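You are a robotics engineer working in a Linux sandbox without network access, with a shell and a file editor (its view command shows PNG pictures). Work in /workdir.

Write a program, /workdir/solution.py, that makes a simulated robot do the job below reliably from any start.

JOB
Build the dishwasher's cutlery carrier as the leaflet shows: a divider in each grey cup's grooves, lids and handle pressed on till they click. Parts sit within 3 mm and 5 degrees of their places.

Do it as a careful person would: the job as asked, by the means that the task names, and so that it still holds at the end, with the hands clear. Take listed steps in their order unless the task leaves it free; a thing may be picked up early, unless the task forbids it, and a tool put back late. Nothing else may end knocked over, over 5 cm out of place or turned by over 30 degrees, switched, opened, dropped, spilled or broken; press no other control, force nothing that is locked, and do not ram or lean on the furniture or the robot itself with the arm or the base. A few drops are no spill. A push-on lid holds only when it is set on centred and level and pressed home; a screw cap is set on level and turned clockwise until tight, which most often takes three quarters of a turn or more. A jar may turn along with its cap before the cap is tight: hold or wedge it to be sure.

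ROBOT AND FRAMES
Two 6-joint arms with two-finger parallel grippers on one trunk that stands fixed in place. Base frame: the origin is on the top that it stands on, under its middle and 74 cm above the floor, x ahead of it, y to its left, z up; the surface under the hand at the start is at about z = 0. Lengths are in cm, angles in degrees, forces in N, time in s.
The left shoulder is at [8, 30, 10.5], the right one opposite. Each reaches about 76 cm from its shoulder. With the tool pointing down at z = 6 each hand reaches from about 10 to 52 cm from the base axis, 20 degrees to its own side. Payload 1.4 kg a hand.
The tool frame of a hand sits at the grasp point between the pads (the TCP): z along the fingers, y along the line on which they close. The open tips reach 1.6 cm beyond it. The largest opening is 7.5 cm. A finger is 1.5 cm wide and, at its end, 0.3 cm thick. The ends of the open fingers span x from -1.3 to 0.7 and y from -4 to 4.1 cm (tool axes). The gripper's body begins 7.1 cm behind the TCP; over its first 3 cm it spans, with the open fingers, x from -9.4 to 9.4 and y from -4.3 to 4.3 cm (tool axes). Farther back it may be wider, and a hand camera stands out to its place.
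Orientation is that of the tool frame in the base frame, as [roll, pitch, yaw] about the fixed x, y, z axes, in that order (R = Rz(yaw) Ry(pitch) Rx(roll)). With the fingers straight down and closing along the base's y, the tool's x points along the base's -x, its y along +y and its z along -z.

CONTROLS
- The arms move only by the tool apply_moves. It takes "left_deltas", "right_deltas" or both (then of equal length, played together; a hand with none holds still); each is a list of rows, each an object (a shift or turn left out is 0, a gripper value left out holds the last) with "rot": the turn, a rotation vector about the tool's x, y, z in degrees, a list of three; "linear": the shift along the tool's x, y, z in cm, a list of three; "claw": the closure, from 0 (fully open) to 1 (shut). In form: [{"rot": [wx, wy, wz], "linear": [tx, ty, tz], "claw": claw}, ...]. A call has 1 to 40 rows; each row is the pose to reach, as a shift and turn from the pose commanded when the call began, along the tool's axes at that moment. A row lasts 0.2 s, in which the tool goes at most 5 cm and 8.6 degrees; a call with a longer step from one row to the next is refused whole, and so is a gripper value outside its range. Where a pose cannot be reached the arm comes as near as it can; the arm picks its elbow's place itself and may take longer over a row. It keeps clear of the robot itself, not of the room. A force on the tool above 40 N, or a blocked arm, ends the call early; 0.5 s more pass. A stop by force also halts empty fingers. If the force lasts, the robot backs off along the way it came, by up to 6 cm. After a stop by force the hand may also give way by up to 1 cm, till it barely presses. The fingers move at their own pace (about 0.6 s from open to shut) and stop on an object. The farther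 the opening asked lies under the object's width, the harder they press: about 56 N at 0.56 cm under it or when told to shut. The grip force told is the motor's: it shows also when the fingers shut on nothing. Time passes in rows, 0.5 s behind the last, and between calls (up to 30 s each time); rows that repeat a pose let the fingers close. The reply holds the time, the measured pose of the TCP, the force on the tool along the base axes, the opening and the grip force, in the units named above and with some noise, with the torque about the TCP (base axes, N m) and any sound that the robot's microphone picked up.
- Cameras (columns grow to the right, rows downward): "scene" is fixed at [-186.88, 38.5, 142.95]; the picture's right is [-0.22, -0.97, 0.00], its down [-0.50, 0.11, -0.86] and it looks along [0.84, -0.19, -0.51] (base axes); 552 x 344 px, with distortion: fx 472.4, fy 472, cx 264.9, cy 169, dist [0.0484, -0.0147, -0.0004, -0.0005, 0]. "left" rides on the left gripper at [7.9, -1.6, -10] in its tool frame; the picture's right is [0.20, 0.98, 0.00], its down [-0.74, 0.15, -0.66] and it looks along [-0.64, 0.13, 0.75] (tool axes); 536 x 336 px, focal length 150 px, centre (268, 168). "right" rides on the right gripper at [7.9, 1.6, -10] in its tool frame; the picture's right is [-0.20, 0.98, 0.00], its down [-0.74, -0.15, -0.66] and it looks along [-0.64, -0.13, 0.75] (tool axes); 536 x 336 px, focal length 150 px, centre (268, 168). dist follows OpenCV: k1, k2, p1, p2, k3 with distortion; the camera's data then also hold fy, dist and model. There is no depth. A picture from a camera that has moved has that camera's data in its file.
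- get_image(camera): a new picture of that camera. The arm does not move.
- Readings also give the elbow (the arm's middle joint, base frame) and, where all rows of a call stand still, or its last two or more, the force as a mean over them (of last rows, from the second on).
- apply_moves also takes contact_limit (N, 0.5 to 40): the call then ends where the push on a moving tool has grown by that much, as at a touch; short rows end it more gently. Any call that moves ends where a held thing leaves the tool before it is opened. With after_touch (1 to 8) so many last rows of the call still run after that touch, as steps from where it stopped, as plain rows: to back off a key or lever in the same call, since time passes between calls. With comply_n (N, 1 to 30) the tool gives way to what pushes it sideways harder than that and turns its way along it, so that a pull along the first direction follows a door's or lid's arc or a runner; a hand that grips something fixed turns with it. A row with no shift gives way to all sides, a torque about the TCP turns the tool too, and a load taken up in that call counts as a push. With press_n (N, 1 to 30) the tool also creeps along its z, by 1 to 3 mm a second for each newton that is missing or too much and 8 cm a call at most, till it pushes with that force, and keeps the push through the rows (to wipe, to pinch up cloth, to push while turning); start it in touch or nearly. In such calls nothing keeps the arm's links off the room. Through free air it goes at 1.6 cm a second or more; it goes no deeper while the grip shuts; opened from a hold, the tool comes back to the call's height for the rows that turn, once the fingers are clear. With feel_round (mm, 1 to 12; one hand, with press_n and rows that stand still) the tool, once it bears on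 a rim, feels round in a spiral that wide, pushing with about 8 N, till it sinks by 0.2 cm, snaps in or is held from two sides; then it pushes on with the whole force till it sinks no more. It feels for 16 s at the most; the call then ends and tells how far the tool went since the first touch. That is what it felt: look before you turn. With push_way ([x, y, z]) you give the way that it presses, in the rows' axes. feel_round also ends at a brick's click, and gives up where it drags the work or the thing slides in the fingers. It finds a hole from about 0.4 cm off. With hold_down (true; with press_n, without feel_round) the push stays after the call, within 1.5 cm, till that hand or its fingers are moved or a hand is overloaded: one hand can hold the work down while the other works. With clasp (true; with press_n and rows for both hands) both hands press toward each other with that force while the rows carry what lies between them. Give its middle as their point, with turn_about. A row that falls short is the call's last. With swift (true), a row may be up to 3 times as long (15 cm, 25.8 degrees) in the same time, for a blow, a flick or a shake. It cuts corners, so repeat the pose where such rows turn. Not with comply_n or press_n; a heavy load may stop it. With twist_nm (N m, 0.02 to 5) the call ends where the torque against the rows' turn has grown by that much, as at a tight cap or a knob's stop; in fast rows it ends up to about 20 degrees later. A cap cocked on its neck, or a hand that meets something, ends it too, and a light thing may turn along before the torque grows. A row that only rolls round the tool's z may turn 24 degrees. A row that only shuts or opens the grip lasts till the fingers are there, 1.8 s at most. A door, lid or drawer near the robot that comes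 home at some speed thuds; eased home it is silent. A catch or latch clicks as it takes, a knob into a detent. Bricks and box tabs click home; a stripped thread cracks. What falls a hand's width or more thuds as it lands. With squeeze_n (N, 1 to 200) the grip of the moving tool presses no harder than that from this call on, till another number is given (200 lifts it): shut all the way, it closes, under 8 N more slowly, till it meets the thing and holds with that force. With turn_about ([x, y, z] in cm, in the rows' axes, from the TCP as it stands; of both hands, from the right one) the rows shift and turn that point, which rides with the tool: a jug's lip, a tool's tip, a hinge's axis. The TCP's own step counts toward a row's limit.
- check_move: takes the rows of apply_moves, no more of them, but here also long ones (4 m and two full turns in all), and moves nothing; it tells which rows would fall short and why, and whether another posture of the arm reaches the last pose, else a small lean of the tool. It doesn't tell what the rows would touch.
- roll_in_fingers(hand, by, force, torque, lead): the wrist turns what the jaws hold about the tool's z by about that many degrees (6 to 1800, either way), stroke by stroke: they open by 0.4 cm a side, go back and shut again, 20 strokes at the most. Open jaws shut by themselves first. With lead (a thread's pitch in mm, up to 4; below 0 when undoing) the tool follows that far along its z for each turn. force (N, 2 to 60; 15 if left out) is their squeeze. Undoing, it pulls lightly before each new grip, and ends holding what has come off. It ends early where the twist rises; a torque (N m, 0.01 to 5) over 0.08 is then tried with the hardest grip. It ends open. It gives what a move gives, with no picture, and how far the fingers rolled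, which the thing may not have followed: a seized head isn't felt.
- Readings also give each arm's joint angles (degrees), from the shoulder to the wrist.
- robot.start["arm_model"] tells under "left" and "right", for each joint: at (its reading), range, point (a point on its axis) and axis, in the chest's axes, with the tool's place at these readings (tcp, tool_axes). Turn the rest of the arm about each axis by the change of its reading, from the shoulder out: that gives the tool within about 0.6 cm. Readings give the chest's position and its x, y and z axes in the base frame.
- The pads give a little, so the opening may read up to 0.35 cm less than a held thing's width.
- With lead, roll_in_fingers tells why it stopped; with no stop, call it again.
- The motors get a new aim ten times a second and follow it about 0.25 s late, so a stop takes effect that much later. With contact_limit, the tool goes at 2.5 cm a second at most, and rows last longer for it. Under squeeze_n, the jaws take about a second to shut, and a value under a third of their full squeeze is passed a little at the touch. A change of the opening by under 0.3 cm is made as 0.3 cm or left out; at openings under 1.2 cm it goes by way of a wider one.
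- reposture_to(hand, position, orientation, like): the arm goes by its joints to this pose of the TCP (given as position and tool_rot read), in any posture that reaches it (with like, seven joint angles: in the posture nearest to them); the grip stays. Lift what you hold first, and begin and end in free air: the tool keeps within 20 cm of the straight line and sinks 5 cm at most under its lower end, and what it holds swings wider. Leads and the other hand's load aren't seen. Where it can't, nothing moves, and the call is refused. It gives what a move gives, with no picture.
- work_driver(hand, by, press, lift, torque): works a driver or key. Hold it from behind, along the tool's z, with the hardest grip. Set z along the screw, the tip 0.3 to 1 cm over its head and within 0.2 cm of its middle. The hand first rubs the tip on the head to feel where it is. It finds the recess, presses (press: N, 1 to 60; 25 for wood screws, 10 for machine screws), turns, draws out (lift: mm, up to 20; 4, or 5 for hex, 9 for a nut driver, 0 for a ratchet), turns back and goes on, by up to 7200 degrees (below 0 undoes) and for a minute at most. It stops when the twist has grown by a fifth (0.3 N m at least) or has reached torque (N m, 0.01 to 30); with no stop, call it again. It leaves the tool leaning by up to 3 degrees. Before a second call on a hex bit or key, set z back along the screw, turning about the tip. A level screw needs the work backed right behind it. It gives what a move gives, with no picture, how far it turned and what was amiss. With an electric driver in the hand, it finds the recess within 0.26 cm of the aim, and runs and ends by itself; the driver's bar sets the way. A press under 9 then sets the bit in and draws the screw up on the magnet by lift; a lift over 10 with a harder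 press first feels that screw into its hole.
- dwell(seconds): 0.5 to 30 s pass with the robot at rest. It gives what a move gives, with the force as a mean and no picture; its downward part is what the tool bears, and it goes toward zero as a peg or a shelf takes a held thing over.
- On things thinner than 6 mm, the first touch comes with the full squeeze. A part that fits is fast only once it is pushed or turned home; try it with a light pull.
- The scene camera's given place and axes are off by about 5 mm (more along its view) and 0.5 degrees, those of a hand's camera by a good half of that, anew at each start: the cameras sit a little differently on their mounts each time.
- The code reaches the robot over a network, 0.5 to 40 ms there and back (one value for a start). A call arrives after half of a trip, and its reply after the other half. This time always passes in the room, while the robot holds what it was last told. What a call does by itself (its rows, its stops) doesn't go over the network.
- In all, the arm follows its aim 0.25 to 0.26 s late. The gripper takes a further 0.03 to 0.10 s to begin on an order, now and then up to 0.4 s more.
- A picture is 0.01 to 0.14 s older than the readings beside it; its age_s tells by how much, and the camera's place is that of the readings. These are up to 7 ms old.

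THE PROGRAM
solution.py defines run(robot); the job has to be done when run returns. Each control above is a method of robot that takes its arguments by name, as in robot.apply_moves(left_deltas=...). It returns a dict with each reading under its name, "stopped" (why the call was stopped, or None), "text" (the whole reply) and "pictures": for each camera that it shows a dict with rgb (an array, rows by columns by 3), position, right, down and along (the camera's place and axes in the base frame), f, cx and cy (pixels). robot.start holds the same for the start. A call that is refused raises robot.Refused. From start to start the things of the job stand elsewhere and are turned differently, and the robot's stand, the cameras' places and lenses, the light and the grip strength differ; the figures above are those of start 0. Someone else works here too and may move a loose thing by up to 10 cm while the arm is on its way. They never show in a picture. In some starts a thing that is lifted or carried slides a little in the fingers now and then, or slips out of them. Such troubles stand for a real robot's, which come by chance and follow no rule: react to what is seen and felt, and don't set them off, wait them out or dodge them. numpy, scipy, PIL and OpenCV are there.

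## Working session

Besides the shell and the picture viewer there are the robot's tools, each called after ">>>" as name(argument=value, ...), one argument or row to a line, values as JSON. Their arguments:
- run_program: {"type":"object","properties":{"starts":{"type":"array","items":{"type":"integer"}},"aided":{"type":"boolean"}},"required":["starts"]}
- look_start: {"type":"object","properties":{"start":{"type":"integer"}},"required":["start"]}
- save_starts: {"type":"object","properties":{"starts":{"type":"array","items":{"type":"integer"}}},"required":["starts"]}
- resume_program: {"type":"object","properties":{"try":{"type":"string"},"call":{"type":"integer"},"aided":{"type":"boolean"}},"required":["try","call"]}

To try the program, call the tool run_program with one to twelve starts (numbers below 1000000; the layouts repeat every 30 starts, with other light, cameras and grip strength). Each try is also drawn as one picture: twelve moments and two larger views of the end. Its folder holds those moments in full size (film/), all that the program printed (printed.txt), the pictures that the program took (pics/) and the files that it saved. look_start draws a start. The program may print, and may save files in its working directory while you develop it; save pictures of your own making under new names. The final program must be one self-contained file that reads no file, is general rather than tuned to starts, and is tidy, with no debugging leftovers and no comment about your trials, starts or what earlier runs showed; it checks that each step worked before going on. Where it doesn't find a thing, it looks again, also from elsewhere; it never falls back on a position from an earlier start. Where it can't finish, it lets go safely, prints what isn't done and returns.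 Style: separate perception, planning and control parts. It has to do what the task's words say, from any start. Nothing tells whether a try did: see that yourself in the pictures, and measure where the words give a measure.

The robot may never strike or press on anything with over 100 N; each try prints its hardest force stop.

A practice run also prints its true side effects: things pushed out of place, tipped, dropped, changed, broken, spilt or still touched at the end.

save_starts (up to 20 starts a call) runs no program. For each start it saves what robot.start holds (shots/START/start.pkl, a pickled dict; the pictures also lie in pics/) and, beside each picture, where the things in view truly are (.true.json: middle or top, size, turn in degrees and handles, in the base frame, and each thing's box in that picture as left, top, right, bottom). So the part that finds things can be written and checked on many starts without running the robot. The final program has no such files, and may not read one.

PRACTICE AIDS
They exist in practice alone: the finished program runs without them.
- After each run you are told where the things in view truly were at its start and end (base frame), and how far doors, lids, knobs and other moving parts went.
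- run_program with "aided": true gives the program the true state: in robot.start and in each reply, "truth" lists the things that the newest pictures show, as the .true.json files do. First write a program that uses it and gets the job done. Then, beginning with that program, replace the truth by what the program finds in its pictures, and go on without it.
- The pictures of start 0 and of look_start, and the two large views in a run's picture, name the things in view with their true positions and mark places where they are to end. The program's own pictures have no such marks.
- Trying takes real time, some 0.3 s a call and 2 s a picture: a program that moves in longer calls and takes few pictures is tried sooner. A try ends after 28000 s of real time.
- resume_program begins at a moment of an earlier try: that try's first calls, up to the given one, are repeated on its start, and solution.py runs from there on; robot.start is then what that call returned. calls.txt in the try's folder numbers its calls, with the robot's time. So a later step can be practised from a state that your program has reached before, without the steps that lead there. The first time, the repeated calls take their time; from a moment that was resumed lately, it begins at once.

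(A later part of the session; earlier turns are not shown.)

```bash
cd /workdir && cat src/c_perception.py
```

```text
# ======================================================================================
# Perception
# ======================================================================================

class Picture:
    """A hand camera's picture, prepared for measuring edges and colours."""

    def __init__(self, shot, sign):
        rgb = shot["rgb"].astype(np.float32)
        self.height, self.width = rgb.shape[:2]
        self.focal, self.centre = shot["f"], np.array([shot["cx"], shot["cy"]]) - 0.5
        self.tone = cv2.GaussianBlur(np.log(rgb + 20), (0, 0), 0.6)
        self.rgb, self.sign = rgb, sign
        self.blind = np.zeros(rgb.shape[:2], np.uint8)

    def cover_hand(self, tool_in_camera, opening):
        """Marks the pixels that the camera's own hand takes up."""
        housing = np.array([[73, 168], [-47, 168], [-87, 128], [-117, 83], [-104, 56], [108, 56], [103, 108]])
        cv2.fillPoly(self.blind, [np.int32(housing * [-self.sign, 1] + self.centre + 0.5)], 1)
        for corners in finger_corners(opening):
            for piece in (corners[:8], corners[4:]):
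                pixels = np.int32(np.round(self.project(carry(tool_in_camera, piece))))
                cv2.fillConvexPoly(self.blind, cv2.convexHull(pixels), 1)
        self.blind = cv2.dilate(self.blind, np.ones((5, 5), np.uint8))

    def project(self, points):
        return self.focal * points[..., :2] / np.maximum(points[..., 2:], 0.5) + self.centre

    def shows(self, points):
        """Whether points (in the camera's axes) fall into the free part of the picture."""
        pixels = self.project(points)
        inside = (points[..., 2] > 1.5) & (pixels > 2).all(-1) & (pixels < [self.width - 3, self.height - 3]).all(-1)
        return inside & (self.lookup(self.blind, pixels) == 0)

    def lookup(self, layer, pixels):
        columns = np.clip(pixels[..., 0] + 0.5, 0, self.width - 1).astype(int)
        rows = np.clip(pixels[..., 1] + 0.5, 0, self.height - 1).astype(int)
        return layer[rows, columns]

    def edges_across(self, pixels, normals, reach):
        """Scans across each pixel in half-pixel steps: the edges' offsets and strengths (0 to 1)."""
        steps = np.arange(-reach - 1, reach + 1.1, 0.5, dtype=np.float32)
        line = np.float32(pixels)[:, None] + steps[:, None] * np.float32(normals)[:, None]
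        sideways = np.float32(normals[:, None, ::-1] * [1, -1])
        profile = sum(cv2.remap(self.tone, line + k * sideways, None, cv2.INTER_LINEAR,
                                borderMode=cv2.BORDER_REPLICATE) for k in (-1, 0, 1)) / 3
        red, green, blue = np.moveaxis(profile[:, 2:] - profile[:, :-2], -1, 0)
        grey = (red + green + blue) / 3
        slope = np.sqrt(grey ** 2 + 4 * ((red - grey) ** 2 + (green - grey) ** 2 + (blue - grey) ** 2))
        before, here, after = slope[:, :-2], slope[:, 1:-1], slope[:, 2:]
        peak = (here >= after) & (here > before)
        offsets = steps[2:-2] + 0.25 * peak * (before - after) / np.minimum(before - 2 * here + after, -1e-6)
        return offsets, peak * here ** 2 / (here ** 2 + 0.06 ** 2)


class Edges:
    """Points on a thing's edges, in its own axes, that a picture should show."""

    def __init__(self, picture, points, along):
        self.picture, self.points, self.along = picture, points, along
        self.share, self.clarity = 1.0, np.ones(len(points))

    @classmethod
    def in_view(cls, picture, solid, pose, screens=(), most=600):
        """The solid's edges that neither it nor the screens (solid, pose in the camera) hide."""
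        eye = inverse(pose)[:3, 3]
        facing = ((eye - solid.points) * solid.outward > 0).sum(1)
        index = np.nonzero(np.where(solid.convex, facing > 0, facing == 2))[0]
        lifted = solid.points + 0.02 * solid.outward
        index = index[~solid.hides(eye, lifted[index])]
        unscreened = max(len(index), 1)
        index = index[picture.shows(carry(pose, solid.points[index]))]
        for other, other_pose in screens:
            camera = inverse(other_pose)
            index = index[~other.hides(camera[:3, 3], carry(camera @ pose, lifted[index]))]
        chosen = index[np.linspace(0, len(index) - 1, min(len(index), most)).astype(int)]
        edges = cls(picture, solid.points[chosen], solid.along[chosen])
        edges.share = len(index) / unscreened
        if len(index):
            edges.discount_crowded(pose, solid.points[index], solid.along[index])
        return edges

    def discount_crowded(self, pose, points, along):
        """Trusts an edge less where a parallel one runs too near for the picture to tell them apart."""
        pixels, normals, _, _ = self.linearise(pose)
        apart = np.float32(self.picture.project(carry(pose, points)))[None] - np.float32(pixels)[:, None]
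        across = np.abs(apart[..., 0] * normals[:, :1] + apart[..., 1] * normals[:, 1:])
        lengthwise = np.abs(apart[..., 0] * normals[:, 1:] - apart[..., 1] * normals[:, :1])
        rival = (across > 0.4) & (lengthwise < 2.5) & (self.along @ along.T > 0.5)
        self.clarity = np.clip((np.where(rival, across, 9).min(1) / 2.5) ** 2, 0.15, 1)

    def linearise(self, pose):
        """Pixels, normals, the pixels' shift along these per twist of the thing, and weights."""
        points, along = carry(pose, self.points), self.along @ pose[:3, :3].T
        depth = np.maximum(points[:, 2:], 1.0)
        tangents = along[:, :2] * depth - points[:, :2] * along[:, 2:]
        lengths = np.linalg.norm(tangents, axis=1, keepdims=True) + 1e-9
        normals = tangents[:, ::-1] * [-1, 1] / lengths
        scale = self.picture.focal / depth
        gradient = np.c_[normals, -(normals * points[:, :2] / depth).sum(1)] * scale @ pose[:3, :3]
        weights = np.minimum(0.15 * lengths * scale / depth, 1)[:, 0] * self.clarity
        return self.picture.project(points), normals, np.c_[gradient, np.cross(self.points, gradient)], weights

    def doubt(self, pose, covariance):
        """How many pixels the edges may be off."""
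        _, _, jacobian, weights = self.linearise(pose)
        return np.sqrt(np.average((jacobian @ covariance * jacobian).sum(1), weights=weights))

    def search(self, pose, twist, covariance, scale, rng):
        """The best of many twists that move the edges by about `scale` pixels."""
        pixels, normals, jacobian, weights = self.linearise(pose @ from_twist(twist))
        prior = np.linalg.inv(covariance)
        narrowed = np.linalg.inv(prior + jacobian.T * weights @ jacobian / (weights.sum() * scale ** 2))
        trials = rng.standard_normal((700, 6)) @ np.linalg.cholesky(narrowed).T * 1.3
        trials[0] = 0
        reach, width = np.ceil(3 * scale), max(0.8, scale / 3)
        _, strengths = self.picture.edges_across(pixels, normals, reach)
        table = np.zeros_like(strengths)
        for k in range(-int(4 * width), int(4 * width) + 1):
            np.maximum(table, np.roll(strengths, k, 1) * np.float32(np.exp(-(k / width) ** 2 / 8)), out=table)
        table[:, [0, -1]] = 0.2
        columns = np.clip(2 * (np.float32(trials) @ np.float32(jacobian.T) + reach) + 0.5, 0, table.shape[1] - 1)
        scores = table[np.arange(len(table)), columns.astype(np.int32)] @ weights / weights.sum()
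        trials += twist
        return trials[np.argmax(scores - 0.004 * (trials @ prior * trials).sum(1))]

    def refine(self, pose, twist, covariance):
        """Draws the edges onto the nearest ones in the picture: twist, its information and a score."""
        prior = np.linalg.inv(covariance)
        for width in (1.5, 1.2, 1.0, 0.8, 0.8):
            pixels, normals, jacobian, weights = self.linearise(pose @ from_twist(twist))
            offsets, strengths = self.picture.edges_across(pixels, normals, np.ceil(2.5 * width))
            strengths = strengths * np.exp(-0.5 * (offsets / width) ** 2)
            best = np.arange(len(pixels)), strengths.argmax(1)
            independent = 30 / (30 + weights.sum())
            weighted = jacobian.T * weights * strengths[best] * independent / (0.5 * width) ** 2
            information = weighted @ jacobian
            twist = twist + np.linalg.solve(information + prior, weighted @ offsets[best] - prior @ twist)
        return twist, information, np.average(strengths[best], weights=weights)


class Fit:
    """Where a picture shows a thing that was expected at `pose` in the camera, give or take `covariance`."""

    def __init__(self, picture, kind, pose, covariance, screens, rng, slack):
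        self.twist, self.score, self.size, self.share = np.zeros(6), 0.0, 0.0, 0.0
        edges = Edges.in_view(picture, kind.plain, pose, screens, 250)
        if len(edges.points) < 15:
            return
        self.share = edges.share
        self.slack = slack if self.share > 0.55 else 0 * slack
        self.prior = covariance + self.slack
        self.doubt = edges.doubt(pose, self.prior)
        scale = min(1.5 * self.doubt, 14)
        while scale > 4:
            self.twist = edges.search(pose, self.twist, self.prior, scale, rng)
            scale /= 2
        edges = Edges.in_view(picture, kind.fine, pose @ from_twist(self.twist), screens)
        if len(edges.points) < 15:
            return
        while scale > 1.2:
            self.twist = edges.search(pose, self.twist, self.prior, scale, rng)
            scale /= 2
        self.twist, self.information, self.score = edges.refine(pose, self.twist, self.prior)
        self.pull = np.linalg.solve(self.prior, self.twist)
        self.pose = pose @ from_twist(self.twist)
        self.size = edges.linearise(self.pose)[3].sum()
        self.shifted = self._evidence(self.prior) > self._evidence(covariance) + 4

    def _evidence(self, covariance):
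        """The log likelihood of this fit, had the thing been expected within that covariance."""
        pull = self.pull + self.information @ self.twist
        blend = np.eye(6) + self.information @ covariance
        return (pull @ covariance @ np.linalg.solve(blend, pull) - np.linalg.slogdet(blend)[1]) / 2

    def good(self):
        """A strong match, on enough of the thing that it cannot have caught the wrong edges."""
        return self.score > 0.45 and self.size > 25 and (self.share > 0.55 or self.doubt < 2.5)


class Hand:
    """What is known of one arm: its readings, and by how much the true hand lies off them."""

    BASE, OFFSET, SAG, PLAY, TOOL, MOUNT = (slice(k, k + 6) for k in range(0, 36, 6))
    PLAY_COVARIANCE = np.diag([0.15, 0.15, 0.2, 0.25, 0.3, 0.3]) ** 2

    def __init__(self, world, side):
        self.world, self.side, self.sign = world, side, SIDES[side]
        mean = np.zeros(36)
        mean[self.BASE] = 0, 0, -0.3, 0, np.radians(-1.1), 0
        mean[self.SAG] = 0, 0.07, 0.07, 0.5, 0.15, 0
        self.slot = world.extend(mean, block_diag(
            spread(0.8, 0.3, 0.4, 0.3, 0.5, 0.3), np.diag([0.5, 0.6, 1, 1, 1.3, 2]) ** 2,
            np.diag([0.01, 0.04, 0.1, 0.2, 0.2, 0.01]) ** 2, self.PLAY_COVARIANCE,
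            spread(0.25, 0.25, 0.3, 0.3, 0.3, 0.3), spread(0.15, 0.16, 0.25, 0.2, 0.2, 0.2)))
        self.joints, self.opening = None, OPEN

    def read(self, reply):
        """Takes new readings; the joints' play is forgotten as far as the arm has moved."""
        tool = shift(*reply[self.side + "_position"])
        tool[:3, :3] = Rotation.from_euler("xyz", reply[self.side + "_tool_rot"], degrees=True).as_matrix()
        joints, finer = np.delete(reply[self.side + "_joint angles"], 2), solve_joints(self.sign, tool)
        if np.all(np.abs(finer - joints) < 1):
            joints = finer
        if self.joints is not None:
            moved = np.abs(joints - self.joints)
            kept = np.exp(-(moved + 0.3 * moved.max()) / 25)
            self.world.fade(self.slot[self.PLAY], kept, self.PLAY_COVARIANCE * (1 - kept ** 2))
        self.joints, self.opening = joints, reply[self.side + "_grip_width"]

    def frames(self, joints):
        """The true frames of links and tool at these joint readings."""
        errors = self.world.state[self.slot]
        sag = errors[self.SAG] * gravity_torques(self.sign, link_frames(self.sign, joints))
        base = arm_base(self.sign) @ from_twist(errors[self.BASE]) @ inverse(arm_base(self.sign))
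        frames = [base @ f for f in link_frames(self.sign, joints + errors[self.OFFSET] + errors[self.PLAY] + sag)]
        frames[-1] = frames[-1] @ from_twist(errors[self.TOOL])
        return frames

    def joints_for(self, tool):
        """The joint readings at which the tool truly has this pose (or array of poses)."""
        joints = wanted = solve_joints(self.sign, tool)
        for _ in range(3):
            joints = joints + wanted - solve_joints(self.sign, self.frames(joints)[-1])
        return joints

    def pose(self):
        return self.frames(self.joints)[-1]

    def mount(self):
        return camera_mount(self.sign) @ from_twist(self.world.state[self.slot[self.MOUNT]])

    def locate(self):
        """The tool's pose, and its twist in the base frame per change of the world's state."""
        frames = self.frames(self.joints)
        per_degree = np.radians(joint_axes(self.sign, frames))
        torques = gravity_torques(self.sign, frames)
        jacobian = np.zeros((6, len(self.world.state)))
        jacobian[:, self.slot[:self.MOUNT.start]] = np.hstack([
            adjoint(arm_base(self.sign)), per_degree, per_degree * torques, per_degree, adjoint(frames[-1])])
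        return frames[-1], jacobian

    def locate_camera(self):
        tool, jacobian = self.locate()
        camera = tool @ self.mount()
        jacobian[:, self.slot[self.MOUNT]] = adjoint(camera)
        return camera, jacobian


class Part:
    """A thing whose pose is tracked: on the table, in a hand or seated in another part."""

    def __init__(self, world, kind):
        self.world, self.kind = world, kind
        self.slot = world.extend(np.zeros(6), np.eye(6))
        self.parent, self.anchor, self.slack = None, np.eye(4), np.zeros((6, 6))

    def put(self, parent, pose, covariance, slack=None):
        """Sets the pose anew, in the axes of the parent (None for the table).

        The slack tells how the part may shift unnoticed; it is the covariance if left out.
        """
        self.parent, self.anchor, self.slack = parent, pose, covariance if slack is None else slack
        self.world.fade(self.slot, np.zeros(6), covariance)

    def loosen(self, covariance):
        self.world.fade(self.slot, np.ones(6), covariance)

    def local(self):
        return self.anchor @ from_twist(self.world.state[self.slot])

    def pose(self):
        return self.local() if self.parent is None else self.parent.pose() @ self.local()

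    def locate(self):
        pose, jacobian = np.eye(4), np.zeros((6, len(self.world.state)))
        if self.parent is not None:
            pose, jacobian = self.parent.locate()
        pose = pose @ self.local()
        jacobian[:, self.slot] = adjoint(pose)
        return pose, jacobian


class World:
    """A Kalman filter over both arms' errors and the poses of all things found."""

    def __init__(self):
        self.state, self.covariance = np.zeros(0), np.zeros((0, 0))
        self.rng = np.random.default_rng(0)
        self.hands = {side: Hand(self, side) for side in SIDES}
        self.parts = []

    def extend(self, mean, covariance):
        self.state, self.covariance = np.r_[self.state, mean], block_diag(self.covariance, covariance)
        return np.arange(len(self.state))[-len(mean):]

    def fade(self, slot, kept, covariance):
        self.state[slot] *= kept
        self.covariance[slot] *= kept[:, None]
        self.covariance[:, slot] *= kept
        self.covariance[np.ix_(slot, slot)] += covariance

    def add(self, kind, *placing):
        self.parts.append(Part(self, kind))
        self.parts[-1].put(*placing)
        return self.parts[-1]

    def all(self, kind):
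        return [part for part in self.parts if part.kind is kind]

    def load(self, hand):
        """The part in that hand, if any."""
        return next((part for part in self.parts if part.parent is hand), None)

    def seen_from(self, hand, thing):
        """A thing's pose in the hand's camera, and its own twist per change of the state."""
        camera, camera_jacobian = hand.locate_camera()
        pose, jacobian = thing.locate()
        return inverse(camera) @ pose, adjoint(inverse(pose)) @ (jacobian - camera_jacobian)

    def absorb(self, hand, thing, measured, information, pull):
        """Corrects the state by a fit: the thing's pose in the camera, and which way the edges still pull it."""
        start = self.state.copy()
        for _ in range(2):
            pose, jacobian = self.seen_from(hand, thing)
            cross = self.covariance @ jacobian.T
            gain = cross @ np.linalg.inv(np.eye(6) + information @ jacobian @ cross)
            miss = to_twist(inverse(pose) @ measured) + jacobian @ (self.state - start)
            self.state = start + gain @ (pull + information @ miss)
        self.covariance -= gain @ information @ cross.T
        self.covariance = (self.covariance + self.covariance.T) / 2

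    def measure_mount(self, hand, picture):
        """Finds how the camera sits on the open hand from the hand's outline."""
        lines = HAND_OUTLINE * [1, -hand.sign, 1]
        points = np.concatenate([np.linspace(a, b, 21)[1::2] for a, b in lines])
        along = np.repeat(lines[:, 1] - lines[:, 0], 10, 0)
        edges = Edges(picture, points, along / np.linalg.norm(along, axis=1, keepdims=True))
        pose, jacobian = self.seen_from(hand, hand)
        covariance, twist = jacobian @ self.covariance @ jacobian.T, np.zeros(6)
        for scale in (6, 3, 1.5):
            twist = edges.search(pose, twist, covariance, scale, self.rng)
        twist, information, score = edges.refine(pose, twist, covariance)
        if score > 0.45:
            self.absorb(hand, hand, pose @ from_twist(twist), information, np.linalg.solve(covariance, twist))

    def screens(self, hand, but=None):
        camera = inverse(hand.pose() @ hand.mount())
        return {part: (part.kind.plain, camera @ part.pose()) for part in self.parts if part is not but}

    def fit(self, hand, picture, part, screens):
        pose, jacobian = self.seen_from(hand, part)
        others = [screen for other, screen in screens.items() if other is not part]
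        return Fit(picture, part.kind, pose, jacobian @ self.covariance @ jacobian.T, others, self.rng, part.slack)

    def track(self, hand, picture, wanted=(), most=6):
        """Fits the wanted things and those that show best, the largest first, and returns their fits."""
        screens = self.screens(hand)
        sizes = {}
        for part, (solid, pose) in screens.items():
            points = carry(pose, solid.points[::8])
            sizes[part] = np.sum(picture.shows(points) / np.maximum(np.linalg.norm(points, axis=1), 15) ** 2)
        fits = {}
        for rank, part in enumerate(sorted(sizes, key=sizes.get, reverse=True)):
            if rank >= most and part not in wanted:
                continue
            fit = fits[part] = self.fit(hand, picture, part, screens)
            if fit.good():
                if fit.shifted:
                    part.loosen(part.slack)
                self.absorb(hand, part, fit.pose, fit.information, fit.pull)
                screens = self.screens(hand)
        return fits
```

```bash
cd /workdir && cat src/e_planning.py
```

```text
# ======================================================================================
# Planning
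# ======================================================================================

class Room:
    """What one arm has to keep clear of, as things stand."""

    FAR = 4.0

    def __init__(self, world, hand, without=()):
        self.hand = hand
        self.things = [(part.kind, np.float32(inverse(part.pose()))) for part in world.parts
                       if part.parent is not hand and part not in without] + [(TRUNK, np.eye(4))]
        other = next(h for h in world.hands.values() if h is not hand)
        self.other = [np.float32(row[::2]) for row in arm_balls(other.frames(parked_joints(other.sign)))]

    def gaps(self, points, radii=0.0):
        """How far the balls of each row stay from all things, up to FAR."""
        points, radii = np.float32(points), np.broadcast_to(np.float32(radii), points.shape[1])
        gaps, reach = np.full(points.shape[:2], self.FAR), self.FAR + radii[:, None]
        for kind, to_own in self.things:
            own = carry(to_own, points)
            near = np.nonzero(((own > kind.plain.low - reach) & (own < kind.plain.high + reach)).all(2))
            gaps[near] = np.minimum(gaps[near], kind.distance(own[near]) - radii[near[1]])
        return gaps.min(1)

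    def clearance(self, joints, opening, load=None, floor=0.0):
        """The least gap at each posture. `load` is the held thing's kind and its pose in the tool."""
        frames = self.hand.frames(joints)
        centres, radii = arm_balls(frames)
        dots = finger_dots(opening)
        if load:
            dots = np.concatenate([dots, carry(load[1], load[0].dots)])
        dots = carry(frames[-1], dots)
        to_other = np.linalg.norm(np.float32(centres[:, ::2, None]) - self.other[0], axis=3) - self.other[1]
        to_base = np.linalg.norm(centres[:, 13:] - arm_base(self.hand.sign)[:3, 3], axis=2) - radii[13:]
        return np.minimum.reduce([self.gaps(centres, radii), self.gaps(dots),
                                  (centres[..., 2] - radii).min(1) - 3, dots[..., 2].min(1) - floor,
                                  (to_other.min(2) - radii[::2]).min(1) - 3, to_base.min(1) - 7])

    def route(self, start, goal, opening, load, rng):
        """Postures that lead from start to goal through free air, by the shortest way found."""
        def gaps(postures):
            return self.clearance(postures, opening, load, floor=2.5)

        at_start, at_goal = gaps(np.array([start, goal]))

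        def free(corners):
            path = np.concatenate([beads_of_joints(a, b) for a, b in zip(corners, corners[1:])])
            from_start, to_goal = (np.abs(path - end).max(1) for end in (start, goal))
            needed = np.minimum.reduce([at_start - 0.2 + from_start / 15, at_goal - 0.2 + to_goal / 15,
                                        np.full(len(path), 1.5)])
            return np.all(gaps(path[::4]) >= needed[::4]) and np.all(gaps(path) >= needed)

        if free([start, goal]):
            return [start, goal]
        shares = rng.uniform(-0.1, 1.1, (300, 1))
        lifts = rng.uniform(0, 1, (300, 1)) * [0, -25, -10, -25, 0, 0] + rng.normal(0, 1, (300, 6)) * [8, 8, 8, 8, 12, 15]
        vias = np.clip(start + shares * (goal - start) + lifts, JOINT_LOW + 4, JOINT_HIGH - 4)
        vias = vias[gaps(vias) > 1.5]
        options = [[start, via, goal] for via in vias[:60]]
        options += [[start, *sorted(pair, key=lambda via: np.abs(via - start).sum()), goal]
                    for pair in zip(vias, vias[1:])]
        for lift in np.outer((0.4, 0.7, 1.0, 1.5), [0, -20, -5, -20, 0, 0]):
            ends = np.clip([start + lift, goal + lift], JOINT_LOW + 4, JOINT_HIGH - 4)
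            options += [[start, ends[0], goal], [start, ends[1], goal], [start, *ends, goal]]
        options.sort(key=lambda corners: np.linalg.norm(np.diff(corners, axis=0) * [1, 1, 1, 0.7, 0.5, 0.3], axis=1).sum())
        for corners in options:
            if free(corners):
                return corners
        raise Setback(f"no free way for the {self.hand.side} arm")


def beads_of_joints(start, end, step=2.0):
    count = int(np.ceil(np.max(np.abs(end - start) * [1, 1, 1, 0.7, 0.5, 0.4]) / step)) + 1
    return np.linspace(start, end, max(count, 2))


def finger_dots(opening):
    """Points along the edges of both fingers, in the tool frame."""
    return np.concatenate([beads(corners[k], corners[k + 4], 0.6)
                           for corners in finger_corners(opening) for k in range(8)])


def survey_joints(sign, swing, reach=20, height=26, pitch=30):
    """A high posture that looks over the table; swing turns it toward the trunk."""
    joints = solve_joints(sign, pointing_down([6 + reach, 30 * sign, height], 0, pitch))
    joints[0] = swing
    return joints


def parked_joints(sign):
    return survey_joints(sign, -25)


class Grip:
    """A way to hold a part: the tool's pose in the part's axes, the width held and the opening to let go."""

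    BACK = shift(0, 0, -4)

    def __init__(self, point, facing, pitch, width, opening, cost):
        self.pose = pointing_down(point, facing, pitch)
        self.width, self.opening, self.pitch = width, opening, pitch
        self.cost = cost + abs(pitch - 15) / 20


@functools.cache
def grips_of(kind):
    """All grips on a part that leave the fingers clear of the rest of it."""
    if kind in CUPS:
        ways = [((side * 2.75, y, 9.3), 90, 0.3, 2.6, 0) for side in (1, -1) for y in (-2, 2)]
        ways += [((0, side * 4.35, 9.3), 0, 0.3, 2.6, 0.3) for side in (1, -1)]
    elif kind in LIDS:
        ways = [((0, 0, 2.8), 0, 1.0, 3.2, 0), ((0, 0, 2.8), 90, 3.0, 5.2, 0.8)]
    elif kind is DIVIDER:
        ways = [((0, 0, 8.7), 0, 0.27, 2.2, 0)]
    else:
        ways = [((x, 0, 17.0), 0, 2.35, 5.0, abs(x) / 3) for x in (-3.5, 0, 3.5)]
    grips = [Grip(point, facing + about, pitch, *rest) for point, facing, *rest in ways
             for about in (0, 180) for pitch in (-20, -10, 0, 10, 17, 24, 30, 36, 43, 50)]
    return [grip for grip in grips if kind.distance(carry(grip.pose, finger_dots(grip.opening))).min() > 0.1]


class Place:
    """Where a part is taken or left, and the poses above it by which it goes and comes."""

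    def __init__(self, pose, above):
        self.pose, self.above, self.entry = pose, list(above), None


class Entry:
    """How a part goes into its seat: leaning, it dips in with one corner, is drawn to the walls and set upright."""

    def __init__(self, seat, corner, flip):
        self.seat, self.corner, self.flip = seat, np.array(corner), turn("z", flip)
        self.half, self.leans, self.dip, self.back, self.over = self.figures(seat.kind)
        self.tip = shift(*self.corner * self.half, 0)

    @staticmethod
    def figures(kind):
        """Half the entering size, the leans, the dip, and the corner's offsets before and after it is drawn."""
        if kind in CUPS:
            return (2.9, 4.5), (8, 5), 0.5, (-0.25, -0.35), (0.3, 0.25)
        if kind in LIDS:
            return (2.55, 4.15), (7, 4.5), 0.4, (-0.35, -0.35), (0.25, 0.25)
        if kind is DIVIDER:
            return (2.55, 0), (8, 0), 0.45, (-0.35, 0), (0.25, 0)
        return (13.75, 0), (1.5, 0), 0.6, (0, 0), (0, 0)

    def pose(self, height, toward=(0, 0), leaning=(0, 0)):
        """The part's pose with its leading corner that high over its final place."""
        about_y, about_x = self.corner * self.leans * leaning
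        at_tip = shift(*self.corner * toward, height) @ turn("y", about_y) @ turn("x", -about_x)
        return self.seat.pose() @ self.tip @ at_tip @ inverse(self.tip) @ self.flip

    def waiting(self):
        return self.pose(self.seat.depth + 1.5, (0.7 * (self.seat.kind in CUPS), 0), (1, 1))

    def poised(self):
        return self.pose(self.seat.depth + 0.35, self.back, (1, 1))

    def dipping(self):
        low, drawn = self.seat.depth - self.dip, (self.back[0], self.over[1])
        return [self.pose(low, self.back, (1, 1)), self.pose(low, drawn, (1, 1)), self.pose(low, drawn, (1, 0)),
                self.pose(low, (self.over[0], 0), (1, 0)), self.pose(low, (self.over[0], 0)), self.pose(low - 0.3)]

    def place(self):
        place = Place(self.pose(0), [self.waiting(), self.poised(), self.pose(self.seat.depth)])
        place.entry = self
        return place


class Seat:
    """A place in the carrier: what goes there, into which part, how deep, and with how much play."""

    def __init__(self, kind, holder, local, depth, play):
        self.kind, self.holder, self.local, self.depth, self.play = kind, holder, local, depth, play
        self.part = None

    def pose(self):
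        return self.holder.pose() @ self.local

    def places(self):
        both = Entry.figures(self.kind)[1][1] > 0
        return [Entry(self, (x, y), flip).place() for x in (1, -1) for y in (1, -1)[:1 + both] for flip in (0, 180)]


class Step:
    """One hand takes a part with a grip and leaves it at a place."""

    def __init__(self, part, hand, grip, place, cost):
        self.part, self.hand, self.grip, self.place, self.cost = part, hand, grip, place, cost


class Mover:
    """Finds the best way to bring one part somewhere, setting it down in between if need be."""

    RELAY_COST = 2.0

    def __init__(self, world, part):
        self.world, self.part = world, part
        self.options = [(hand, grip) for hand in world.hands.values() for grip in grips_of(part.kind)]
        self.grip_costs = np.array([grip.cost for _, grip in self.options])
        self.rooms = {hand: Room(world, hand, [part]) for hand in world.hands.values()}

    def postures(self, place):
        """The joints for every hand and grip: at the place, drawn back from it and above it."""
        grips = np.array([grip.pose for grip in grips_of(self.part.kind)])[:, None]
        tools = np.concatenate([place.pose @ grips, place.pose @ grips @ Grip.BACK, place.above @ grips], 1)
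        return np.concatenate([hand.joints_for(tools) for hand in self.rooms])

    def reach_costs(self, place):
        joints = self.postures(place)
        room = joint_room(joints).min(1)
        return np.where(room > 3, 8 / np.maximum(room, 1) + np.abs(joints[:, 0, 4] - 90) / 40, np.inf)

    def costs(self, place, wanted=True):
        """What speaks against each of the wanted hands and grips at a place."""
        costs, joints = np.where(wanted, self.reach_costs(place), np.inf), self.postures(place)
        if next(iter(self.rooms.values())).gaps(carry(np.array(place.above[:2]), self.part.kind.dots)).min() < 0.05:
            return costs + np.inf
        for key, group in itertools.groupby(np.nonzero(costs < np.inf)[0],
                                            lambda k: (self.options[k][0], self.options[k][1].opening)):
            index = list(group)
            gaps = self.rooms[key[0]].clearance(joints[index].reshape(-1, 6), key[1]).reshape(len(index), -1).min(1)
            costs[index] += np.where(gaps > 0.2, 0.4 / np.maximum(gaps, 0.1), np.inf)
        return costs

    def taking(self):
        pose = self.part.pose()
        return self.costs(Place(pose, [raised(pose, 3)])) + self.grip_costs

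    def direct(self, goals):
        costs = np.array([self.taking + self.costs(goal, self.taking < np.inf) for goal in goals])
        goal, option = np.unravel_index(np.argmin(costs), costs.shape)
        return Step(self.part, *self.options[option], goals[goal], costs[goal, option])

    def spots(self, count=7):
        """Free places on the table in front of the robot, the roomiest first."""
        grid = np.array(list(itertools.product(range(16, 42, 2), range(-24, 19, 2), [1.0])))
        room = next(iter(self.rooms.values()))
        ring = carry(turn("z", np.arange(0, 360, 20)), np.array([[3.0, 0, 0], [5.5, 0, 0]])).reshape(-1, 3)
        merits = room.gaps(grid[:, None] + ring)
        merits = np.where(merits > 0.6, merits - np.abs(grid[:, 0] - 28) / 15, -np.inf)
        spots = []
        while len(spots) < count and merits.max() > -np.inf:
            spot = grid[np.argmax(merits)]
            merits[np.linalg.norm(grid - spot, axis=1) < 6] = -np.inf
            spots += [Place(pose, [raised(pose, 3)]) for yaw in range(0, 360, 30) for pose in [on_table(*spot[:2], yaw)]]
        return spots

    def relayed(self, goals):
        """The first step of the best way over a spot on the table."""
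        leaving = np.min([self.costs(goal) for goal in goals], 0) + self.grip_costs
        spots = self.spots(7 * 12)
        wanted = np.minimum(self.taking, leaving) < np.inf
        table = np.array([self.reach_costs(spot) for spot in spots])
        checked = set()
        while len(spots):
            totals = (table + self.taking).min(1) + (table + leaving).min(1) + self.RELAY_COST
            best = np.argmin(totals)
            if best in checked or totals[best] == np.inf:
                return Step(self.part, *self.options[np.argmin(table[best] + self.taking)], spots[best], totals[best])
            table[best] = self.costs(spots[best], wanted)
            checked.add(best)
        return Step(self.part, None, None, None, np.inf)


def choose_step(world, parts, seat):
    """The best next step toward getting one of the parts into the seat."""
    movers, goals = [Mover(world, part) for part in parts], seat.places()
    steps = [mover.direct(goals) for mover in movers]
    if min(step.cost for step in steps) > 5 and seat.kind in CUPS + LIDS:
        steps += [mover.relayed(goals) for mover in movers]
    return min(steps, key=lambda step: step.cost)
```

```bash
cd /workdir && cat src/f_control.py src/g_job.py
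```

```text
# ======================================================================================
# Control
# ======================================================================================

class Arm:
    """Moves one arm and keeps the world's readings up to date."""

    FRICTION = np.array([0.2, 0.25, 0.25, 0.25, 0.3, 0.25])

    def __init__(self, robot, world, side):
        self.robot, self.world, self.side = robot, world, side
        self.hand = world.hands[side]
        self.hand.read(robot.start)
        self.aim, self.trim, self.reply = self.hand.joints, np.zeros(6), robot.start

    def play(self, postures, opening=None, **options):
        """Commands these postures, one to a row. Returns False if the arm was stopped."""
        for first in range(0, len(postures), 40):
            batch = np.array(postures[first:first + 40])
            tools = link_frames(self.hand.sign, np.vstack([self.aim, batch]))[-1]
            rows = [{"linear": twist[:3].tolist(), "rot": np.degrees(twist[3:]).tolist()}
                    for twist in map(to_twist, inverse(tools[0]) @ tools[1:])]
            if opening is not None:
                rows[0]["claw"] = float(1 - opening / OPEN)
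            self.reply = self.robot.apply_moves(**{self.side + "_deltas": rows}, **options)
            for hand in self.world.hands.values():
                hand.read(self.reply)
            self.aim = batch[-1]
            if self.reply["stopped"] or "out of reach" in self.reply["text"]:
                self.aim, self.trim = self.hand.joints, np.zeros(6)
                return False
        return True

    def follow(self, corners, speed=4.0, **options):
        """Runs through postures at up to `speed` cm a row, starting and ending gently."""
        path = np.concatenate([beads_of_joints(a, b, 0.5) for a, b in zip(corners, corners[1:])])
        tools = link_frames(self.hand.sign, path)[-1]
        steps = inverse(tools[:-1]) @ tools[1:]
        turns = np.degrees(Rotation.from_matrix(steps[:, :3, :3]).magnitude())
        rows = np.r_[0, np.cumsum(np.maximum(np.linalg.norm(steps[:, :3, 3], axis=1) / speed, turns / min(7.5, 4 * speed)) + 1e-6)]
        count = int(np.ceil(rows[-1])) + 1 + 2 * (rows[-1] > 0.7)
        paces = np.minimum(np.minimum(np.arange(1, count + 1), np.arange(count, 0, -1) - 0.3) / 2.5, 1)
        marks = np.cumsum(paces) / paces.sum() * rows[-1]
        return self.play(np.stack([np.interp(marks, rows, joint) for joint in path.T], 1), **options)

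    def travel(self, goal, opening=None):
        """Goes to a posture round whatever is in the way."""
        part = self.world.load(self.hand)
        load = part and (part.kind, part.local())
        corners = Room(self.world, self.hand).route(self.hand.joints, goal, max(self.hand.opening, opening or 0),
                                                    load, self.world.rng)
        self.trim = np.zeros(6)
        if not self.follow([self.aim, *corners[1:]], 3.0 if load else 4.0, opening=opening):
            raise Setback(f"the {self.side} arm was stopped on its way")

    def joints_for(self, tool):
        joints = self.hand.joints_for(tool)
        if np.min(joint_room(joints)) < 0.7:
            raise Setback(f"out of the {self.side} arm's reach")
        return joints

    def slide(self, *tools, speed=1.5, **options):
        """Takes the tool along straight lines, leading each joint by what its friction holds back."""
        corners = [self.aim]
        last, joints = self.hand.pose(), self.hand.joints
        for tool in tools:
            count = int(np.ceil(max(np.divide(gap(last, tool), (1.0, 3.0))) + 1e-6))
            postures = self.joints_for(np.array([between(last, tool, (k + 1) / count) for k in range(count)]))
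            leads = self.FRICTION * np.tanh(np.diff(np.vstack([joints, postures]), axis=0) / 0.08)
            corners += list(postures + self.trim + leads)
            last, joints = tool, postures[-1]
        return self.follow(corners, speed, **options)

    def settle(self, tool, within=0.1, point=np.zeros(3), tries=3):
        """Slides to a pose and corrects till a point of the tool lies that near its place."""
        for _ in range(tries):
            if not self.slide(tool):
                raise Setback(f"the {self.side} hand met something")
            self.trim = np.clip(self.trim + 0.5 * (self.joints_for(tool) - self.hand.joints), -1.5, 1.5)
            miss = carry(self.hand.pose(), point[None])[0] - carry(tool, point[None])[0]
            if np.linalg.norm(miss * [1, 1, 0.7]) < within and gap(self.hand.pose(), tool)[1] < 0.7:
                break

    def rise(self):
        """Takes the gripper's body straight up from where it starts, then draws the arm in."""
        start, body = link_frames(self.hand.sign, self.aim)[-1], shift(-3, 0, -8)
        outward = turn("z", -self.hand.sign * self.aim[0])
        postures = []
        for share in np.linspace(0.1, 1, 10):
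            pose = raised(start @ body, share * max(34 - (start @ body)[2, 3], 0))
            pose[:3, :3] = (outward @ turn("y", -35 * share) @ inverse(outward) @ pose)[:3, :3]
            postures.append(solve_joints(self.hand.sign, pose @ inverse(body)))
        self.follow([self.aim, *postures, survey_joints(self.hand.sign, self.aim[0])])

    def grip(self):
        self.play([self.aim], 0, squeeze_n=40)

    def set_opening(self, opening, **options):
        self.play([self.aim] * 2, opening, **options)

    def force(self):
        return np.array(self.reply[self.side + "_wrist_force"])

    def picture(self):
        picture = Picture(self.robot.get_image(camera=self.side)["pictures"][self.side], self.hand.sign)
        picture.cover_hand(inverse(self.hand.mount()), self.hand.opening)
        return picture

    def look(self, *wanted):
        return self.world.track(self.hand, self.picture(), wanted)


# ======================================================================================
# The job
# ======================================================================================

LOOSE = spread(0.3, 0.3, 0.02, 0.05, 0.05, 3)


class Builder:
    def __init__(self, robot):
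        self.world = World()
        self.arms = {side: Arm(robot, self.world, side) for side in SIDES}
        self.seats = []

    def note(self, *words):
        pass

    def survey(self):
        for arm in self.arms.values():
            arm.rise()
        for arm in self.arms.values():
            swings = [-45, 0, 45, 85] if arm.hand.sign > 0 else [-70, -30, 10, 50, 85]
            for count, swing in enumerate(swings):
                arm.follow([arm.aim, survey_joints(arm.hand.sign, swing)])
                picture = arm.picture()
                if count < 2:
                    self.world.measure_mount(arm.hand, picture)
                self.explore(arm, picture)
            arm.follow([arm.aim, parked_joints(arm.hand.sign)])

    def explore(self, arm, picture):
        self.world.track(arm.hand, picture)

    def use(self, hand):
        """The arm of that hand, the other one having made way."""
        for arm in self.arms.values():
            parked = parked_joints(arm.hand.sign)
            if arm.hand is not hand and np.abs(arm.hand.joints - parked).max() > 5:
                arm.travel(parked)
        return self.arms[hand.side]

    def pinch(self, arm, part, grip):
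        arm.travel(arm.joints_for(part.pose() @ grip.pose @ Grip.BACK), grip.opening)
        if not arm.look(part)[part].good():
            raise Setback(f"the {part.kind.name} is not where it was")
        arm.slide(part.pose() @ grip.pose @ shift(0, 0, -2.6))
        arm.look(part)
        arm.settle(part.pose() @ grip.pose, 0.2)
        arm.grip()
        self.note("width", arm.hand.opening)
        if not grip.width - 0.4 < arm.hand.opening < grip.width + 0.3:
            raise Setback(f"missed the {part.kind.name}")

    def take(self, arm, part, grip):
        hand = arm.hand
        self.pinch(arm, part, grip)
        off = to_twist(inverse(hand.pose()) @ part.pose() @ grip.pose) * [1, 0, 1, 0, 1, 0]
        part.put(hand, from_twist(off) @ inverse(grip.pose), spread(0.15, 0.04, 0.15, 0.5, 1.5, 0.5, about=grip.pose),
                 spread(0.2, 0.01, 0.4, 0.1, 4, 0.1, about=grip.pose))
        arm.slide(raised(hand.pose(), 3))
        arm.look(part)

    def let_go(self, arm, part, grip):
        arm.set_opening(grip.opening)
        arm.slide(arm.hand.pose() @ Grip.BACK)
        arm.look(part)

    def set_down(self, arm, part, pose):
        arm.travel(arm.joints_for(raised(pose, 3) @ inverse(part.local())))
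        arm.look(part)
        arm.slide(raised(pose, -0.1) @ inverse(part.local()), speed=1.0)
        part.put(None, pose, LOOSE)

    def insert(self, arm, part, entry):
        hand, seat = arm.hand, entry.seat

        def tool(pose):
            return pose @ inverse(part.local())

        def left():
            return (inverse(seat.pose()) @ part.pose())[:3, 3]

        tip = (part.local() @ entry.flip @ entry.tip)[:3, 3]
        arm.travel(arm.joints_for(tool(entry.waiting())))
        arm.look(part, seat.holder)
        arm.settle(tool(entry.poised()), 0.25, tip, 2)
        arm.look(part, seat.holder)
        arm.settle(tool(entry.poised()), 0.15, tip)
        arm.slide(*map(tool, entry.dipping()), speed=0.4)
        arm.look(part, seat.holder)
        self.note("entered?", left())
        if seat.depth > 5:
            arm.slide(tool(entry.pose(seat.depth - 2.2)), speed=0.4)
            arm.look(part, seat.holder)
            self.note("groove?", left())
        if seat.depth > 1:
            arm.slide(tool(entry.pose(-0.3)), speed=1.0, contact_limit=12)
            arm.look(part, seat.holder)
            self.note("left to go", left())
        if part.kind in (BLUE_LID, GREEN_LID, HANDLE):
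            for k in range(1, 7):
                arm.slide(tool(entry.pose(-0.4 * k)), speed=0.4)
                self.note("press", left(), arm.force(), arm.aim - hand.joints)
                if "click" in arm.reply["text"] or arm.force()[2] > 28:
                    break
            arm.slide(tool(entry.pose(0)))
            arm.look(part, seat.holder)
        part.put(seat.holder, seat.local, seat.play, 0 * LOOSE)
        seat.part = part

    def spare(self, kind):
        return [part for part in self.world.all(kind) if all(seat.part is not part for seat in self.seats)]

    def fill(self, seat):
        step = choose_step(self.world, self.spare(seat.kind), seat)
        if step.cost == np.inf:
            raise Setback(f"no way to seat a {seat.kind.name}")
        self.note(step.part.kind.name, step.hand.side, "pitch", step.grip.pitch, "cost", step.cost,
                  step.place.entry.corner if step.place.entry else step.place.pose[:2, 3])
        arm = self.use(step.hand)
        self.take(arm, step.part, step.grip)
        if step.place.entry:
            self.insert(arm, step.part, step.place.entry)
        else:
            self.set_down(arm, step.part, step.place.pose)
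        self.let_go(arm, step.part, step.grip)

    def next_seat(self):
        """The first empty seat in the leaflet's order."""
        frame, = self.world.all(FRAME)
        if not self.seats:
            way = np.sign(frame.pose()[1, 0])
            self.seats = [Seat(kind, frame, shift(way * BAY_PITCH * bay, 0, FRAME_FLOOR), FRAME_WALL - FRAME_FLOOR,
                               spread(0.06, 0.07, 0.02, 0.1, 0.1, 0.6))
                          for kind, bay in ((GREY_CUP, 1.5), (GREY_CUP, 0.5), (GREY_CUP, -0.5), (GREEN_CUP, -1.5))]
        cups = [seat.part for seat in self.seats[:4]]
        if len(self.seats) == 4 and all(cups):
            snug = spread(0.03, 0.03, 0.02, 0.2, 0.2, 0.4)
            self.seats += [Seat(DIVIDER, cup, shift(0, 0, CUP_FLOOR), CUP_HEIGHT - CUP_FLOOR, snug) for cup in cups[:3]]
            self.seats += [Seat(kind, cup, shift(0, 0, CUP_HEIGHT - LID_SKIRT_HEIGHT), LID_SKIRT_HEIGHT, snug)
                           for cup, kind in zip(cups, [BLUE_LID] * 3 + [GREEN_LID])]
            self.seats += [Seat(HANDLE, frame, shift(0, 0, FRAME_FLOOR), SOCKET_TOP - FRAME_FLOOR,
                                spread(0.08, 0.08, 0.03, 1.5, 0.1, 0.3))]
        return next((seat for seat in self.seats if seat.part is None), None)
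```

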